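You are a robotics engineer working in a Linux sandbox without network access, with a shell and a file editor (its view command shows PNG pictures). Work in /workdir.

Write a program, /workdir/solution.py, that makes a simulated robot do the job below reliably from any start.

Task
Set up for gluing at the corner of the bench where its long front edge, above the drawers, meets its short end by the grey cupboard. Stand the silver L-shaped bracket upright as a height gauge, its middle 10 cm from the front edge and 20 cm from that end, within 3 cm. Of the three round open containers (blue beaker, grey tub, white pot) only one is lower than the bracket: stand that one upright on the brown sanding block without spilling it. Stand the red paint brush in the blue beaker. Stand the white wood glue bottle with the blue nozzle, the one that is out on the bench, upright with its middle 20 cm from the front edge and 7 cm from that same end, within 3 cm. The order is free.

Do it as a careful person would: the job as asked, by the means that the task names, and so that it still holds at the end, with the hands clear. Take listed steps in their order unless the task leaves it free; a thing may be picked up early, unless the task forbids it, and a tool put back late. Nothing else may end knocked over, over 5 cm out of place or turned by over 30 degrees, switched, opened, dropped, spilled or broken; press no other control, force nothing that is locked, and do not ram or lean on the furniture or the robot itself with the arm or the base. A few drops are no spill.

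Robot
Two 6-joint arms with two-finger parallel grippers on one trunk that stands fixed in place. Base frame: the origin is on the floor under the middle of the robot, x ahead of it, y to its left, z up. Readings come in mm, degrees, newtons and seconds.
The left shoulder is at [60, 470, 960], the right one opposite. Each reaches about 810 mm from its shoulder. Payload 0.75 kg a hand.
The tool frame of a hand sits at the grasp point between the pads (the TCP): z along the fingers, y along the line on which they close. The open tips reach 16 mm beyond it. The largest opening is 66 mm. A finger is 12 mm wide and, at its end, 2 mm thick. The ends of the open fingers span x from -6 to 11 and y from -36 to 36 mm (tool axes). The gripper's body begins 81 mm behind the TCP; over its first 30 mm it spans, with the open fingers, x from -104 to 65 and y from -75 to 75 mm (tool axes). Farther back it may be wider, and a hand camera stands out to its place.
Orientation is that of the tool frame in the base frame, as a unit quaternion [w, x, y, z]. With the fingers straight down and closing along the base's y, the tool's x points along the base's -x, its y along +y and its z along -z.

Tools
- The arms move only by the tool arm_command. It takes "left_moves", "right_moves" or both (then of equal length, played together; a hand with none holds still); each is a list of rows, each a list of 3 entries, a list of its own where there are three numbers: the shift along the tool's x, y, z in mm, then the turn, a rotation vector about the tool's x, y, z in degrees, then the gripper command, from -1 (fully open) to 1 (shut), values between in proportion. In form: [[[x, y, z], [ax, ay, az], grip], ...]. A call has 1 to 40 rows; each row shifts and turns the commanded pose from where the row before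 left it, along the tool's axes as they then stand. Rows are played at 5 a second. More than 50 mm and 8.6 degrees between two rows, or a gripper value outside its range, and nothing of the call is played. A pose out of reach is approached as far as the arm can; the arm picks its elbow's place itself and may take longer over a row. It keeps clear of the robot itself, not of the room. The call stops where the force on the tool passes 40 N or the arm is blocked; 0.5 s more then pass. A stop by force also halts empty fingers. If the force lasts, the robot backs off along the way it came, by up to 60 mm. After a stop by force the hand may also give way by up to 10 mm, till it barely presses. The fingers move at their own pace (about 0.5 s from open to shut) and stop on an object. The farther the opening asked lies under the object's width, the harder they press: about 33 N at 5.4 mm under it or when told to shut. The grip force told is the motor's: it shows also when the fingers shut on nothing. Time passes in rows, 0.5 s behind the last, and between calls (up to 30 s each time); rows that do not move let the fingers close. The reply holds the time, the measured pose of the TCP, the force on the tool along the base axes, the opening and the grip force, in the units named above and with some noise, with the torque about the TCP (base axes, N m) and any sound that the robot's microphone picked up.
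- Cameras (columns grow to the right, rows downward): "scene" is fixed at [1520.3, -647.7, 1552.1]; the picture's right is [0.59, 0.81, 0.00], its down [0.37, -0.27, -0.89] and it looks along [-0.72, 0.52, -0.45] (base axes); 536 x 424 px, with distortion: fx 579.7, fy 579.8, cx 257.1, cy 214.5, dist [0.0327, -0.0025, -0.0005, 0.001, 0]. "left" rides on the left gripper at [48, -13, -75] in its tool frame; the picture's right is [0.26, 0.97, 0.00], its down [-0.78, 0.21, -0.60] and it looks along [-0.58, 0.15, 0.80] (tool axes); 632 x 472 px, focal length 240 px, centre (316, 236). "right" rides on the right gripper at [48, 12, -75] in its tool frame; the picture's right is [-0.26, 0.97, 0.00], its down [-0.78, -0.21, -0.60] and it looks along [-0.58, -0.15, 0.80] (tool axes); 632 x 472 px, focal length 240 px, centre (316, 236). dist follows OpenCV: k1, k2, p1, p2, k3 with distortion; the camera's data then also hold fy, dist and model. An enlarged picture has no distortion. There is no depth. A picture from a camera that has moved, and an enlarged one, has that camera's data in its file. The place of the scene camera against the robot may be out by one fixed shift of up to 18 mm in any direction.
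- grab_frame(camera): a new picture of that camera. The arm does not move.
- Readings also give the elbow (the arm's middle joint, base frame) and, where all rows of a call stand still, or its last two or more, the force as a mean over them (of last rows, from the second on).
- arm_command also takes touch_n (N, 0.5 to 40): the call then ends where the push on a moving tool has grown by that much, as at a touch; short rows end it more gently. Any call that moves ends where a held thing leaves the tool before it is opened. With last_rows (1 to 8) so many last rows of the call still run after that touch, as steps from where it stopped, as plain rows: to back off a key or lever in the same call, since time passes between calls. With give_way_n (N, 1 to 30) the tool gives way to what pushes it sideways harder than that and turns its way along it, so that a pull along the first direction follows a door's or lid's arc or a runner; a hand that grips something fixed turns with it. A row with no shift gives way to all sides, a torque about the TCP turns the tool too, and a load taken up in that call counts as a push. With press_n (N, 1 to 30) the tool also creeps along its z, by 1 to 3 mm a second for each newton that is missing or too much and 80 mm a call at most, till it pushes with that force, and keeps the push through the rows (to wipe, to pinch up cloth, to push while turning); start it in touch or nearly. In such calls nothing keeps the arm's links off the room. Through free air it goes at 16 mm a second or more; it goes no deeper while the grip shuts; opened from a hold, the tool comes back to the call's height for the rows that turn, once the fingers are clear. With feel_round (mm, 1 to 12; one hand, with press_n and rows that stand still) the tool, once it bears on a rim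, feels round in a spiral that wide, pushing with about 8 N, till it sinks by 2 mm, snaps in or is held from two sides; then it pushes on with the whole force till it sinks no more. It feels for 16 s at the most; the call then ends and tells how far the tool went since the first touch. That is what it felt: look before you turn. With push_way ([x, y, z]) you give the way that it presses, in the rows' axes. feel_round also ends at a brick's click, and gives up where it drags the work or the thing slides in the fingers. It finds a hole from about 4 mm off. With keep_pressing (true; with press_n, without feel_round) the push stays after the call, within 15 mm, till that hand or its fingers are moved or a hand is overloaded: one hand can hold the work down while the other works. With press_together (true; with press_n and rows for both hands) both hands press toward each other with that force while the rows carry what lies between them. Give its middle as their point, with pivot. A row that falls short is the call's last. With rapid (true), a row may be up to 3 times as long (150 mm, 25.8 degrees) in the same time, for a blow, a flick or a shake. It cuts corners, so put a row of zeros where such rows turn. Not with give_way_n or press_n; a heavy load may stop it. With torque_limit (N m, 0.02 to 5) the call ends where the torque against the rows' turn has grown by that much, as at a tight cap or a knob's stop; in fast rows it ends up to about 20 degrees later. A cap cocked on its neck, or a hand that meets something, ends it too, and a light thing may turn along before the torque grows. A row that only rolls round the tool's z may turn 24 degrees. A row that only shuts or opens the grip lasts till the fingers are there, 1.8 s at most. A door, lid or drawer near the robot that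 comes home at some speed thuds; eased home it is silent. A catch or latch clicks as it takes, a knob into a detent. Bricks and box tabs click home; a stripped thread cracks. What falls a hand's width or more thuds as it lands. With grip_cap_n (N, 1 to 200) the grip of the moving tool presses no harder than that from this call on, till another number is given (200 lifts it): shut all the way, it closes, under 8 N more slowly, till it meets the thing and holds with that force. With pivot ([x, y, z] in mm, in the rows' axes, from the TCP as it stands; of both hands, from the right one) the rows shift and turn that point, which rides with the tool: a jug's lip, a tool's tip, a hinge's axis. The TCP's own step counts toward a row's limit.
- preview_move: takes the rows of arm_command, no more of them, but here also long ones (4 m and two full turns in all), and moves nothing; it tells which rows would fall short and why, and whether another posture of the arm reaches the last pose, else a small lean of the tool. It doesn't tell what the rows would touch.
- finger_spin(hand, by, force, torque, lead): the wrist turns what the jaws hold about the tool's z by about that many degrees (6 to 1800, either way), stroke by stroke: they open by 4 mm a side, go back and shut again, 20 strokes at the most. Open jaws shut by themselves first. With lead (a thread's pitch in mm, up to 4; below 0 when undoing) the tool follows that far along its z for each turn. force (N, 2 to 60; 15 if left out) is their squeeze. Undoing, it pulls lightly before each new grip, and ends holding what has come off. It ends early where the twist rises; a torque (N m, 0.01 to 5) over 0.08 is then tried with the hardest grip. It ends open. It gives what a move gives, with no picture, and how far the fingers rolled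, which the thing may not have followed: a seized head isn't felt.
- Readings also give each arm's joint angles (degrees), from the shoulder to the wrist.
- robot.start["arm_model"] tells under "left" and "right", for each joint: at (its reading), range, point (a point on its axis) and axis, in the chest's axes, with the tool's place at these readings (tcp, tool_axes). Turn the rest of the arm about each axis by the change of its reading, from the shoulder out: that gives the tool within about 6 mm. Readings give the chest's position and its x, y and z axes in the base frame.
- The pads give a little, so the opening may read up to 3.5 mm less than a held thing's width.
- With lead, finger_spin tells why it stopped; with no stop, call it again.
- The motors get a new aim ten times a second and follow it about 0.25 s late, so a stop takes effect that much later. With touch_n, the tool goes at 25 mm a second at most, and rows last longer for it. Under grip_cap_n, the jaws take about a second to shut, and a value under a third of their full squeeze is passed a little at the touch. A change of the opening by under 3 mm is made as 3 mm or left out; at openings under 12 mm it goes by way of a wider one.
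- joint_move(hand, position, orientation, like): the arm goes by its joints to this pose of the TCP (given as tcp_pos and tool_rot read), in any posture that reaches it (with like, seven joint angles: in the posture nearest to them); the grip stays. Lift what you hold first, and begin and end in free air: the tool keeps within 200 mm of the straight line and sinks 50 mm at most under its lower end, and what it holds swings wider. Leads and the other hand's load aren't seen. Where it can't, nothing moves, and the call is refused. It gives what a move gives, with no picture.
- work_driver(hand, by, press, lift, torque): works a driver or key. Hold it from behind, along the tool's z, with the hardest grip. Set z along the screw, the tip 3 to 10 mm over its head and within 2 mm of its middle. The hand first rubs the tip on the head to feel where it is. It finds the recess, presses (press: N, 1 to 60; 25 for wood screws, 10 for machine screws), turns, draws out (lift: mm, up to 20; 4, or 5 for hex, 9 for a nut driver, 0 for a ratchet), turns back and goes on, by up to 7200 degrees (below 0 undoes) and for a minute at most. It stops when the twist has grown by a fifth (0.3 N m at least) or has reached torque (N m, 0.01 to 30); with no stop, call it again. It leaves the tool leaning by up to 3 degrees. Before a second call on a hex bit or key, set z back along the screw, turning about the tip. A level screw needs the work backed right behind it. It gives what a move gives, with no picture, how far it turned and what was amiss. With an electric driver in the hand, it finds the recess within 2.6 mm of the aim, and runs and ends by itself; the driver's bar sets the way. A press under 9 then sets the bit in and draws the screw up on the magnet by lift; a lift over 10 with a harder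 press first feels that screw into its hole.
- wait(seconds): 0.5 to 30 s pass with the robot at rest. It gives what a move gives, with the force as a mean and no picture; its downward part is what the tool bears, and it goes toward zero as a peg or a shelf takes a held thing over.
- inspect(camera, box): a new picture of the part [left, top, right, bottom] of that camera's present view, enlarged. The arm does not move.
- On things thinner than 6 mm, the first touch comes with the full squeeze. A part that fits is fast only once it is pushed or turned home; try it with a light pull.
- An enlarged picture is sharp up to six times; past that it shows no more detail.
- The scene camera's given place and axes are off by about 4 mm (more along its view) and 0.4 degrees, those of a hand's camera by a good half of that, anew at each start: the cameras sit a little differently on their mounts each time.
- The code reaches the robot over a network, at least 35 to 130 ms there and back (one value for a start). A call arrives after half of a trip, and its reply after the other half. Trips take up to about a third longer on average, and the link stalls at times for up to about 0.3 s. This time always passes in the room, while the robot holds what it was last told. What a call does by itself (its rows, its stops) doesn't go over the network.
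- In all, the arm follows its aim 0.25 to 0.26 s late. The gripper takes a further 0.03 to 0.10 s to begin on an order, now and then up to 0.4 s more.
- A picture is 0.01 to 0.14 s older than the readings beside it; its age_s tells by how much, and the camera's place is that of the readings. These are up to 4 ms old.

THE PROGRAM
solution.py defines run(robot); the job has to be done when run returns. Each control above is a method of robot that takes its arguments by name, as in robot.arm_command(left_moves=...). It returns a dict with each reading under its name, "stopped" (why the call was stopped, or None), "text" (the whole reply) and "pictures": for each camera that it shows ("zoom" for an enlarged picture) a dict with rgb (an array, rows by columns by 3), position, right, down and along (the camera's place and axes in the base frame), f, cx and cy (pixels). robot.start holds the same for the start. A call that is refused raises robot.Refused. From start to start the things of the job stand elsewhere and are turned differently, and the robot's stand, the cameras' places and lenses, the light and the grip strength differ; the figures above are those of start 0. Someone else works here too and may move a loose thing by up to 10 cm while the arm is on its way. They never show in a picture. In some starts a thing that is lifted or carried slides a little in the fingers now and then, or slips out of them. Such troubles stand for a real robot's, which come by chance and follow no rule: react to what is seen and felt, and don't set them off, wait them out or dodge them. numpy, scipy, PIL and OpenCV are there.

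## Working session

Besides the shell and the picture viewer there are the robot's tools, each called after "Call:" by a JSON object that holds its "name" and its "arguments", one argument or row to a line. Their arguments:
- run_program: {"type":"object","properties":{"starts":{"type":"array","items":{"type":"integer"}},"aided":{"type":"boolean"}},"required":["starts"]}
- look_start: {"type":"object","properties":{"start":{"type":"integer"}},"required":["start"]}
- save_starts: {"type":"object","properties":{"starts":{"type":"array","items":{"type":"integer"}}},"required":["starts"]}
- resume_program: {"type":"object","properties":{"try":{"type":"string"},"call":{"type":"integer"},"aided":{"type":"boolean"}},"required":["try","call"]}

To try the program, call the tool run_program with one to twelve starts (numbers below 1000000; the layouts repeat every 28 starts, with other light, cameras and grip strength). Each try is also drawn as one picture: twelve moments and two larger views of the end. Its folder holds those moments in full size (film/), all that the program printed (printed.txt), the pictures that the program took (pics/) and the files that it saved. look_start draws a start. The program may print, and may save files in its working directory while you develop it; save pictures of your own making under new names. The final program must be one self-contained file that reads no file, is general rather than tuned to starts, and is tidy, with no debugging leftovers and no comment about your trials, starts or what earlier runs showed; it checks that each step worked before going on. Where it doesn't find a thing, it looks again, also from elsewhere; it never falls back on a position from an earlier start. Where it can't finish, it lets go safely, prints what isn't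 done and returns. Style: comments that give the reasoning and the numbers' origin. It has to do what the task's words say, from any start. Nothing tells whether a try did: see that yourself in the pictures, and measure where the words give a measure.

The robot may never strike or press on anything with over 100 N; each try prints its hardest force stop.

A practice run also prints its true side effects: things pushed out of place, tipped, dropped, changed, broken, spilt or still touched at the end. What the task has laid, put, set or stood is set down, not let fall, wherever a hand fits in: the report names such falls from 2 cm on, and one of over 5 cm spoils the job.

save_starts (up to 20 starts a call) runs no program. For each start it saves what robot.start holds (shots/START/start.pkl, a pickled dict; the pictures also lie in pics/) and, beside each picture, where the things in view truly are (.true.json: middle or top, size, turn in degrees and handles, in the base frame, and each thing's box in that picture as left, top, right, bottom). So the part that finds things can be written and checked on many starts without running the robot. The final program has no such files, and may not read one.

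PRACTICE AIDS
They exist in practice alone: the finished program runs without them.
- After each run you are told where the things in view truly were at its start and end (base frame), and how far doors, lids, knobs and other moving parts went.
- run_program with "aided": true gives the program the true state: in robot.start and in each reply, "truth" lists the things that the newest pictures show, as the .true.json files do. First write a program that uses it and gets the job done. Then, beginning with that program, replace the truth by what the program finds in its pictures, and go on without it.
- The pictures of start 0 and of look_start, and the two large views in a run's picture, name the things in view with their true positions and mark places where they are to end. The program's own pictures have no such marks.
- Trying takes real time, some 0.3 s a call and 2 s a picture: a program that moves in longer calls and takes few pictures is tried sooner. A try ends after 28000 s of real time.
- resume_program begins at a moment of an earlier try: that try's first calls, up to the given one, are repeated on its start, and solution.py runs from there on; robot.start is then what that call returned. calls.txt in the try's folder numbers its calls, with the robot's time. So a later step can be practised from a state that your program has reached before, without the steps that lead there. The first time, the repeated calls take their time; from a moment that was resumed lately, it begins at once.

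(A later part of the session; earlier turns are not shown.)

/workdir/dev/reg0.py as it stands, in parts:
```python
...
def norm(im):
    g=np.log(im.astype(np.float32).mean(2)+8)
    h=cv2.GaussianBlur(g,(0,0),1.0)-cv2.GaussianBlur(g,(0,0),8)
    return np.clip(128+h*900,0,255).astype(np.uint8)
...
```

Call:
{"name": "run_program", "arguments": {
  "starts": [4014,4015,4016,4017,4018,4019,4020,4021,4022,4023]
}}

```text
start 4014: the program ran to its end; ended at 370 s after 307 calls; force stops 0; side effects: none; picture: runs/038_start4014/film.png
truly, at the start (base frame, mm): angle bracket middle [580.0, 198.0, 880.0], turned 53.0 degrees; workbench top top [1204.0, -281.0, 850.0], turned -135.0 degrees; glue pot middle [477.0, 163.0, 870.0], turned 108.0 degrees; sanding block middle [376.0, 26.0, 865.0], turned -37.0 degrees; paint brush middle [611.0, -153.0, 857.0], turned 36.0 degrees; water beaker middle [592.0, 84.0, 890.0], turned 80.0 degrees; glue bottle middle [606.0, 328.0, 937.0], turned -69.0 degrees
truly, at the end (base frame, mm): angle bracket middle [497.0, -2.0, 880.0], turned 29.0 degrees; workbench top top [1204.0, -281.0, 850.0], turned -135.0 degrees; glue pot middle [378.0, 21.0, 900.0], turned 88.0 degrees; sanding block middle [376.0, 25.0, 865.0], turned -37.0 degrees; paint brush middle [598.0, 62.0, 936.0], turned 105.0 degrees; water beaker middle [592.0, 84.0, 890.0], turned 80.0 degrees; glue bottle middle [477.0, 162.0, 937.0], turned -100.0 degrees; drawer box right wheel middle [451.0, 542.0, 842.0], turned to 0.0 degrees (shut 0.0, open 360.0); glue tub middle [665.0, 0.0, 893.0], turned -135.0 degrees
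truly, parts that move: drawer box right wheel turns from 0 (shut) to 360 (open) degrees: 0 at the start, 0 to 0 on the way, 0 at the end; mirror panel turns from 0 (shut) to 50 (open) degrees: 0 at the start, 0 to 0 on the way, 0 at the end; left bench drawer slides from 0 (shut) to 380 (open) mm: 0 at the start, 0 to 0 on the way, 0 at the end; drawer box left wheel turns from 0 (shut) to 360 (open) degrees: 0 at the start, 0 to 0 on the way, 0 at the end; mirror light key slides from 0 (shut) to 3 (open) mm: -0 at the start, -0 to -0 on the way, -0 at the end
The job is done.

start 4015: the program ran to its end; ended at 596 s after 473 calls; force stops 0; side effects: none; picture: runs/038_start4015/film.png
truly, at the start (base frame, mm): angle bracket middle [517.0, 180.0, 880.0], turned -61.0 degrees; workbench top top [1203.0, -352.0, 850.0], turned -135.0 degrees; glue pot middle [555.0, -5.0, 870.0], turned -16.0 degrees; sanding block middle [362.0, 17.0, 865.0], turned 101.0 degrees; paint brush middle [677.0, -296.0, 857.0], turned -144.0 degrees; water beaker middle [660.0, 93.0, 890.0], turned 179.0 degrees; glue bottle middle [643.0, 243.0, 937.0], turned 29.0 degrees; drawer box right wheel middle [451.0, 471.0, 842.0], turned to 0.0 degrees (shut 0.0, open 360.0); glue tub middle [665.0, -71.0, 893.0], turned -135.0 degrees
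truly, at the end (base frame, mm): angle bracket middle [492.0, -72.0, 880.0], turned -120.0 degrees; workbench top top [1203.0, -352.0, 850.0], turned -135.0 degrees; glue pot middle [364.0, 16.0, 900.0], turned -45.0 degrees; sanding block middle [362.0, 17.0, 865.0], turned 101.0 degrees; paint brush middle [655.0, 72.0, 936.0], turned 75.0 degrees; water beaker middle [661.0, 93.0, 890.0], turned 178.0 degrees; glue bottle middle [477.0, 89.0, 937.0], turned -1.0 degrees; drawer box right wheel middle [451.0, 471.0, 842.0], turned to 0.0 degrees (shut 0.0, open 360.0); glue tub middle [665.0, -71.0, 893.0], turned -135.0 degrees; frontless drawer box middle [460.0, 672.0, 863.0], turned -135.0 degrees
truly, parts that move: drawer box right wheel turns from 0 (shut) to 360 (open) degrees: 0 at the start, 0 to 0 on the way, 0 at the end; mirror panel turns from 0 (shut) to 50 (open) degrees: 0 at the start, 0 to 0 on the way, 0 at the end; right cam lock turns from 0 (shut) to 185 (open) degrees: 0 at the start, 0 to 0 on the way, 0 at the end; left bench drawer slides from 0 (shut) to 380 (open) mm: 0 at the start, 0 to 0 on the way, 0 at the end; mirror light key slides from 0 (shut) to 3 (open) mm: -0 at the start, -0 to -0 on the way, -0 at the end
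Trouble: the bracket has moved
Trouble: right arm stopped: stopped in row 13 (right hand): the held thing left the tool; the commanded pose is now the measured one
Trouble: the brush has slid in the fingers
Trouble: the bottle has slid in the fingers
Trouble: the bottle has slipped out
The job is done.

start 4016: the program ran to its end; ended at 380 s after 299 calls; force stops 0; side effects: none; picture: runs/038_start4016/film.png
truly, at the start (base frame, mm): angle bracket middle [488.0, 208.0, 880.0], turned -168.0 degrees; workbench top top [1168.0, -317.0, 850.0], turned -135.0 degrees; glue pot middle [458.0, 92.0, 870.0], turned -162.0 degrees; sanding block middle [349.0, 50.0, 865.0], turned -26.0 degrees; paint brush middle [641.0, -209.0, 857.0], turned -162.0 degrees; water beaker middle [564.0, 60.0, 890.0], turned 56.0 degrees; glue bottle middle [637.0, 182.0, 937.0], turned 27.0 degrees; glue tub middle [629.0, -35.0, 893.0], turned -135.0 degrees; drawer box right wheel middle [416.0, 506.0, 842.0], turned to 0.0 degrees (shut 0.0, open 360.0)
truly, at the end (base frame, mm): angle bracket middle [463.0, -37.0, 880.0], turned -148.0 degrees; workbench top top [1168.0, -317.0, 850.0], turned -135.0 degrees; glue pot middle [349.0, 48.0, 900.0], turned 179.0 degrees; sanding block middle [349.0, 50.0, 865.0], turned -26.0 degrees; paint brush middle [552.0, 40.0, 936.0], turned 57.0 degrees; water beaker middle [564.0, 60.0, 890.0], turned 56.0 degrees; glue bottle middle [440.0, 129.0, 937.0], turned -1.0 degrees; drawer box right wheel middle [416.0, 506.0, 842.0], turned to 0.0 degrees (shut 0.0, open 360.0); glue tub middle [629.0, -35.0, 893.0], turned -135.0 degrees; frontless drawer box middle [424.0, 707.0, 863.0], turned -135.0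 degrees
truly, parts that move: drawer box right wheel turns from 0 (shut) to 360 (open) degrees: 0 at the start, 0 to 0 on the way, 0 at the end; mirror panel turns from 0 (shut) to 50 (open) degrees: 0 at the start, 0 to 0 on the way, 0 at the end; left bench drawer slides from 0 (shut) to 380 (open) mm: 0 at the start, 0 to 0 on the way, 0 at the end; mirror light key slides from 0 (shut) to 3 (open) mm: -0 at the start, -0 to -0 on the way, -0 at the end
The job is done.

start 4017: the program ran to its end; ended at 363 s after 298 calls; force stops 0; side effects: none; picture: runs/038_start4017/film.png
truly, at the start (base frame, mm): angle bracket middle [559.0, 220.0, 880.0], turned -12.0 degrees; workbench top top [1203.0, -352.0, 850.0], turned -135.0 degrees; glue pot middle [508.0, 130.0, 870.0], turned -170.0 degrees; sanding block middle [370.0, -13.0, 865.0], turned 36.0 degrees; paint brush middle [613.0, -182.0, 857.0], turned 157.0 degrees; water beaker middle [604.0, 8.0, 890.0], turned 156.0 degrees; glue bottle middle [664.0, 121.0, 937.0], turned -172.0 degrees; drawer box right wheel middle [451.0, 471.0, 842.0], turned to 0.0 degrees (shut 0.0, open 360.0)
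truly, at the end (base frame, mm): angle bracket middle [501.0, -70.0, 880.0], turned 0.0 degrees; workbench top top [1203.0, -352.0, 850.0], turned -135.0 degrees; glue pot middle [371.0, -14.0, 900.0], turned 162.0 degrees; sanding block middle [370.0, -14.0, 865.0], turned 36.0 degrees; paint brush middle [597.0, -13.0, 936.0], turned 73.0 degrees; water beaker middle [604.0, 8.0, 890.0], turned 156.0 degrees; glue bottle middle [477.0, 95.0, 937.0], turned 148.0 degrees; drawer box right wheel middle [451.0, 471.0, 842.0], turned to 0.0 degrees (shut 0.0, open 360.0); glue tub middle [665.0, -71.0, 893.0], turned -135.0 degrees; frontless drawer box middle [460.0, 672.0, 863.0], turned -135.0 degrees
truly, parts that move: drawer box right wheel turns from 0 (shut) to 360 (open) degrees: 0 at the start, 0 to 0 on the way, 0 at the end; mirror panel turns from 0 (shut) to 50 (open) degrees: 0 at the start, 0 to 0 on the way, 0 at the end; mirror light key slides from 0 (shut) to 3 (open) mm: -0 at the start, -0 to -0 on the way, -0 at the end
Trouble: the pot has slid in the fingers
The job is done.

start 4018: the program ran to its end; ended at 318 s after 267 calls; force stops 0; side effects: none; picture: runs/038_start4018/film.png
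truly, at the start (base frame, mm): angle bracket middle [503.0, 309.0, 880.0], turned -178.0 degrees; workbench top top [1168.0, -246.0, 850.0], turned -135.0 degrees; glue pot middle [412.0, 231.0, 870.0], turned 127.0 degrees; sanding block middle [354.0, 112.0, 865.0], turned 16.0 degrees; paint brush middle [511.0, -118.0, 857.0], turned -47.0 degrees; water beaker middle [518.0, 146.0, 890.0], turned -173.0 degrees; glue bottle middle [626.0, 237.0, 937.0], turned -42.0 degrees; glue tub middle [629.0, 35.0, 893.0], turned -135.0 degrees
truly, at the end (base frame, mm): angle bracket middle [466.0, 35.0, 880.0], turned -120.0 degrees; workbench top top [1168.0, -246.0, 850.0], turned -135.0 degrees; glue pot middle [355.0, 112.0, 900.0], turned 109.0 degrees; sanding block middle [354.0, 112.0, 865.0], turned 16.0 degrees; paint brush middle [521.0, 123.0, 936.0], turned 100.0 degrees; water beaker middle [518.0, 146.0, 890.0], turned -173.0 degrees; glue bottle middle [442.0, 203.0, 937.0], turned -79.0 degrees; drawer box right wheel middle [416.0, 577.0, 842.0], turned to 0.0 degrees (shut 0.0, open 360.0); glue tub middle [629.0, 35.0, 893.0], turned -135.0 degrees
truly, parts that move: drawer box right wheel turns from 0 (shut) to 360 (open) degrees: 0 at the start, 0 to 0 on the way, 0 at the end; mirror panel turns from 0 (shut) to 50 (open) degrees: 0 at the start, 0 to 0 on the way, 0 at the end; left bench drawer slides from 0 (shut) to 380 (open) mm: 0 at the start, 0 to 0 on the way, 0 at the end
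Trouble: the pot has slid in the fingers
The job is done.

start 4019: the program ran to its end; ended at 379 s after 314 calls; force stops 0; side effects: none; picture: runs/038_start4019/film.png
truly, at the start (base frame, mm): angle bracket middle [510.0, 244.0, 880.0], turned 136.0 degrees; workbench top top [1203.0, -281.0, 850.0], turned -135.0 degrees; glue pot middle [508.0, 139.0, 870.0], turned -38.0 degrees; sanding block middle [359.0, 83.0, 865.0], turned -58.0 degrees; paint brush middle [672.0, -170.0, 857.0], turned -32.0 degrees; water beaker middle [631.0, 122.0, 890.0], turned -143.0 degrees; glue bottle middle [670.0, 271.0, 937.0], turned 138.0 degrees; glue tub middle [665.0, 0.0, 893.0], turned -135.0 degrees
truly, at the end (base frame, mm): angle bracket middle [500.0, 2.0, 880.0], turned 60.0 degrees; workbench top top [1203.0, -281.0, 850.0], turned -135.0 degrees; glue pot middle [360.0, 83.0, 900.0], turned -67.0 degrees; sanding block middle [359.0, 83.0, 865.0], turned -58.0 degrees; paint brush middle [643.0, 103.0, 936.0], turned 120.0 degrees; water beaker middle [631.0, 122.0, 890.0], turned -143.0 degrees; glue bottle middle [477.0, 162.0, 937.0], turned 138.0 degrees; drawer box right wheel middle [451.0, 542.0, 842.0], turned to 0.0 degrees (shut 0.0, open 360.0); glue tub middle [665.0, 0.0, 893.0], turned -135.0 degrees
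truly, parts that move: drawer box right wheel turns from 0 (shut) to 360 (open) degrees: 0 at the start, 0 to 0 on the way, 0 at the end; mirror panel turns from 0 (shut) to 50 (open) degrees: 0 at the start, 0 to 0 on the way, 0 at the end; left bench drawer slides from 0 (shut) to 380 (open) mm: 0 at the start, 0 to 0 on the way, 0 at the end; mirror light key slides from 0 (shut) to 3 (open) mm: -0 at the start, -0 to -0 on the way, -0 at the end
The job is done.

start 4020: the program ran to its end; ended at 365 s after 300 calls; force stops 0; side effects: none; picture: runs/038_start4020/film.png
truly, at the start (base frame, mm): angle bracket middle [525.0, 313.0, 880.0], turned 110.0 degrees; workbench top top [1168.0, -246.0, 850.0], turned -135.0 degrees; glue pot middle [378.0, 192.0, 870.0], turned -37.0 degrees; sanding block middle [325.0, 91.0, 865.0], turned 47.0 degrees; paint brush middle [709.0, -168.0, 857.0], turned -113.0 degrees; water beaker middle [508.0, 119.0, 890.0], turned 46.0 degrees; glue bottle middle [689.0, 250.0, 937.0], turned 73.0 degrees; drawer box right wheel middle [416.0, 577.0, 842.0], turned to 0.0 degrees (shut 0.0, open 360.0); glue tub middle [629.0, 35.0, 893.0], turned -135.0 degrees
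truly, at the end (base frame, mm): angle bracket middle [460.0, 34.0, 880.0], turned 74.0 degrees; workbench top top [1168.0, -246.0, 850.0], turned -135.0 degrees; glue pot middle [326.0, 90.0, 900.0], turned -37.0 degrees; sanding block middle [325.0, 91.0, 865.0], turned 47.0 degrees; paint brush middle [514.0, 97.0, 936.0], turned 105.0 degrees; water beaker middle [508.0, 119.0, 890.0], turned 47.0 degrees; glue bottle middle [441.0, 201.0, 937.0], turned 24.0 degrees; drawer box right wheel middle [416.0, 577.0, 842.0], turned to 0.0 degrees (shut 0.0, open 360.0)
truly, parts that move: drawer box right wheel turns from 0 (shut) to 360 (open) degrees: 0 at the start, 0 to 0 on the way, 0 at the end; mirror panel turns from 0 (shut) to 50 (open) degrees: 0 at the start, 0 to 0 on the way, 0 at the end; left bench drawer slides from 0 (shut) to 380 (open) mm: 0 at the start, 0 to 0 on the way, 0 at the end; mirror light key slides from 0 (shut) to 3 (open) mm: -0 at the start, -0 to -0 on the way, -0 at the end
The job is done.

start 4021: the program ran to its end; ended at 394 s after 315 calls; force stops 0; side effects: none; picture: runs/038_start4021/film.png
truly, at the start (base frame, mm): angle bracket middle [498.0, 226.0, 880.0], turned -37.0 degrees; workbench top top [1168.0, -317.0, 850.0], turned -135.0 degrees; glue pot middle [407.0, 119.0, 870.0], turned -136.0 degrees; sanding block middle [335.0, 10.0, 865.0], turned 127.0 degrees; paint brush middle [623.0, -237.0, 857.0], turned -117.0 degrees; water beaker middle [617.0, 127.0, 890.0], turned 119.0 degrees; glue bottle middle [689.0, 197.0, 937.0], turned 120.0 degrees; glue tub middle [629.0, -35.0, 893.0], turned -135.0 degrees; drawer box right wheel middle [416.0, 506.0, 842.0],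 turned to 0.0 degrees (shut 0.0, open 360.0)
truly, at the end (base frame, mm): angle bracket middle [463.0, -34.0, 880.0], turned -106.0 degrees; workbench top top [1168.0, -317.0, 850.0], turned -135.0 degrees; glue pot middle [334.0, 13.0, 900.0], turned -155.0 degrees; sanding block middle [335.0, 10.0, 865.0], turned 127.0 degrees; paint brush middle [618.0, 104.0, 936.0], turned 93.0 degrees; water beaker middle [617.0, 127.0, 890.0], turned 119.0 degrees; glue bottle middle [441.0, 129.0, 937.0], turned 136.0 degrees; drawer box right wheel middle [416.0, 506.0, 842.0], turned to 0.0 degrees (shut 0.0, open 360.0); glue tub middle [629.0, -35.0, 893.0], turned -135.0 degrees; frontless drawer box middle [424.0, 707.0, 863.0], turned -135.0 degrees; polystyrene corner middle [800.0, 518.0, 870.0], turned -55.0 degrees
truly, parts that move: drawer box right wheel turns from 0 (shut) to 360 (open) degrees: 0 at the start, 0 to 0 on the way, 0 at the end; mirror panel turns from 0 (shut) to 50 (open) degrees: 0 at the start, 0 to 0 on the way, 0 at the end; mirror light key slides from 0 (shut) to 3 (open) mm: -0 at the start, -0 to -0 on the way, -0 at the end
Trouble: the bracket has moved
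The job is done.

start 4022: the program ran to its end; ended at 347 s after 296 calls; force stops 0; side effects: none; picture: runs/038_start4022/film.png
truly, at the start (base frame, mm): angle bracket middle [525.0, 185.0, 880.0], turned 61.0 degrees; workbench top top [1204.0, -352.0, 850.0], turned -135.0 degrees; glue pot middle [455.0, 66.0, 870.0], turned 125.0 degrees; sanding block middle [349.0, 14.0, 865.0], turned 51.0 degrees; paint brush middle [722.0, -248.0, 857.0], turned -13.0 degrees; water beaker middle [592.0, 31.0, 890.0], turned 90.0 degrees; glue bottle middle [636.0, 196.0, 937.0], turned -14.0 degrees
truly, at the end (base frame, mm): angle bracket middle [497.0, -71.0, 880.0], turned 31.0 degrees; workbench top top [1204.0, -352.0, 850.0], turned -135.0 degrees; glue pot middle [347.0, 13.0, 900.0], turned 103.0 degrees; sanding block middle [349.0, 13.0, 865.0], turned 51.0 degrees; paint brush middle [603.0, 11.0, 936.0], turned 120.0 degrees; water beaker middle [592.0, 30.0, 890.0], turned 90.0 degrees; glue bottle middle [477.0, 97.0, 937.0], turned -38.0 degrees; drawer box right wheel middle [451.0, 471.0, 842.0], turned to 0.0 degrees (shut 0.0, open 360.0); glue tub middle [665.0, -71.0, 893.0], turned -135.0 degrees; frontless drawer box middle [459.0, 672.0, 863.0], turned -135.0 degrees
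truly, parts that move: drawer box right wheel turns from 0 (shut) to 360 (open) degrees: 0 at the start, 0 to 0 on the way, 0 at the end; mirror panel turns from 0 (shut) to 50 (open) degrees: 0 at the start, 0 to 0 on the way, 0 at the end; left bench drawer slides from 0 (shut) to 380 (open) mm: 0 at the start, 0 to 0 on the way, 0 at the end; mirror light key slides from 0 (shut) to 3 (open) mm: -0 at the start, -0 to -0 on the way, -0 at the end
The job is done.

start 4023: the program ran to its end; ended at 390 s after 314 calls; force stops 0; side effects: none; picture: runs/038_start4023/film.png
truly, at the start (base frame, mm): angle bracket middle [530.0, 200.0, 880.0], turned 64.0 degrees; workbench top top [1204.0, -352.0, 850.0], turned -135.0 degrees; glue pot middle [453.0, 120.0, 870.0], turned -148.0 degrees; sanding block middle [378.0, 1.0, 865.0], turned 36.0 degrees; paint brush middle [703.0, -287.0, 857.0], turned 134.0 degrees; water beaker middle [548.0, 15.0, 890.0], turned -135.0 degrees; glue bottle middle [653.0, 168.0, 937.0], turned -46.0 degrees
truly, at the end (base frame, mm): angle bracket middle [492.0, -64.0, 880.0], turned 30.0 degrees; workbench top top [1204.0, -352.0, 850.0], turned -135.0 degrees; glue pot middle [377.0, -3.0, 900.0], turned -157.0 degrees; sanding block middle [378.0, 1.0, 865.0], turned 36.0 degrees; paint brush middle [540.0, -7.0, 936.0], turned 71.0 degrees; water beaker middle [548.0, 15.0, 890.0], turned -135.0 degrees; glue bottle middle [474.0, 93.0, 937.0], turned -77.0 degrees; drawer box right wheel middle [451.0, 471.0, 842.0], turned to 0.0 degrees (shut 0.0, open 360.0); glue tub middle [665.0, -71.0, 893.0], turned -135.0 degrees; frontless drawer box middle [459.0, 672.0, 863.0], turned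 -135.0 degrees
truly, parts that move: mirror panel turns from 0 (shut) to 50 (open) degrees: 0 at the start, 0 to 0 on the way, 0 at the end; drawer box right wheel turns from 0 (shut) to 360 (open) degrees: 0 at the start, 0 to 0 on the way, 0 at the end; right cam lock turns from 0 (shut) to 185 (open) degrees: 0 at the start, 0 to 0 on the way, 0 at the end; mirror light key slides from 0 (shut) to 3 (open) mm: -0 at the start, -0 to -0 on the way, -0 at the end
The job is done.
```

```bash
cd /workdir; python3 - <<'E'
import numpy as np
D={4014:((1204,-281),(497,-2),(477,162),(378,21),(376,25),(598,62),(592,84),(592,84)),
4015:((1203,-352),(492,-72),(477,89),(364,16),(362,17),(655,72),(661,93),(660,93)),
4016:((1168,-317),(463,-37),(440,129),(349,48),(349,50),(552,40),(564,60),(564,60)),
4017:((1203,-352),(501,-70),(477,95),(371,-14),(370,-14),(597,-13),(604,8),(604,8)),
4018:((1168,-246),(466,35),(442,203),(355,112),(354,112),(521,123),(518,146),(518,146)),
4019:((1203,-281),(500,2),(477,162),(360,83),(359,83),(643,103),(631,122),(631,122)),
4020:((1168,-246),(460,34),(441,201),(326,90),(325,91),(514,97),(508,119),(508,119)),
4021:((1168,-317),(463,-34),(441,129),(334,13),(335,10),(618,104),(617,127),(617,127)),
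4022:((1204,-352),(497,-71),(477,97),(347,13),(349,13),(603,11),(592,30),(592,31)),
4023:((1204,-352),(492,-64),(474,93),(377,-3),(378,1),(540,-7),(548,15),(548,15))}
u=np.array([1,1])/2**.5;v=np.array([1,-1])/2**.5
for k,d in D.items():
    top,br,bo,pot,blk,bru,bk,bk0=map(np.array,d);c=top-900*v-400*u
    f=lambda p:np.array([(p-c)@u,(p-c)@v])
    print(k,'off %.0f %.0f'%(np.linalg.norm(f(br)-(100,200)),np.linalg.norm(f(bo)-(200,70))),'pot-block %.0f brush-beaker %.0f beaker moved %.0f'%tuple(np.linalg.norm(x) for x in(pot-blk,bru-bk,bk-bk0)))
E
for p in 'left the tool|slipped out' 'has slid' 'has moved'; do echo "$p: $(cat runs/03[78]_*/printed.txt | grep -cE "$p") times in $(grep -lE "$p" runs/03[78]_*/printed.txt | wc -l) tries"; done; cmp solution.py sol_final3.py && cmp solution.py runs/038_start4023/solution.py && echo "final = tested"
```

```text
4014 off 4 3 pot-block 4 brush-beaker 23 beaker moved 0
4015 off 5 5 pot-block 2 brush-beaker 22 beaker moved 1
4016 off 4 1 pot-block 2 brush-beaker 23 beaker moved 0
4017 off 5 3 pot-block 1 brush-beaker 22 beaker moved 0
4018 off 5 4 pot-block 1 brush-beaker 23 beaker moved 0
4019 off 4 3 pot-block 1 brush-beaker 22 beaker moved 0
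4020 off 3 2 pot-block 1 brush-beaker 23 beaker moved 0
4021 off 2 1 pot-block 3 brush-beaker 23 beaker moved 0
4022 off 2 4 pot-block 2 brush-beaker 22 beaker moved 1
4023 off 7 2 pot-block 4 brush-beaker 23 beaker moved 0
left the tool|slipped out: 7 times in 6 tries
has slid: 7 times in 5 tries
has moved: 8 times in 8 tries
final = tested
```

View /workdir/runs/038_start4015/film.png

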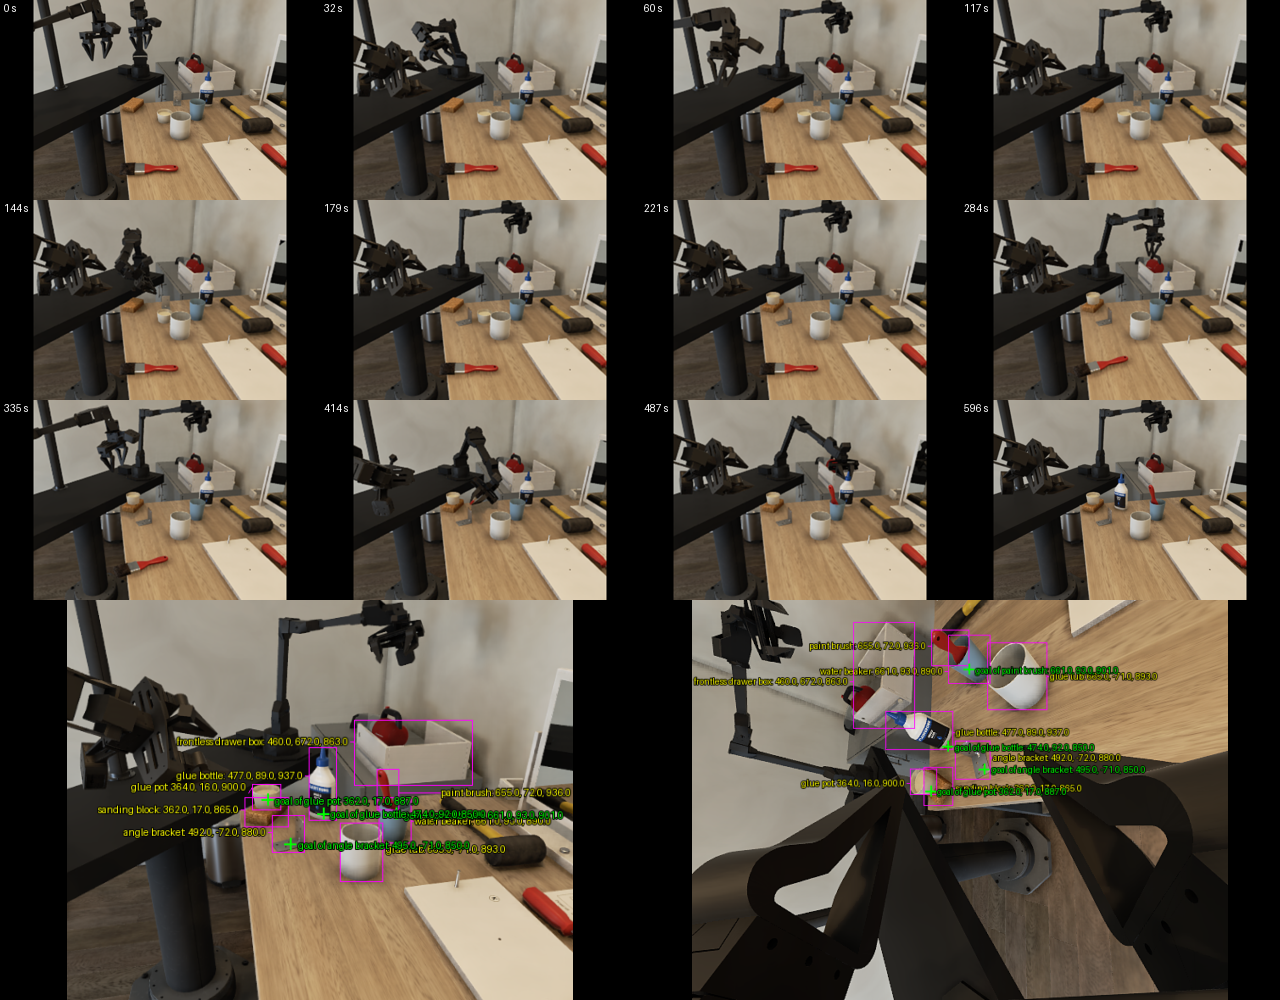

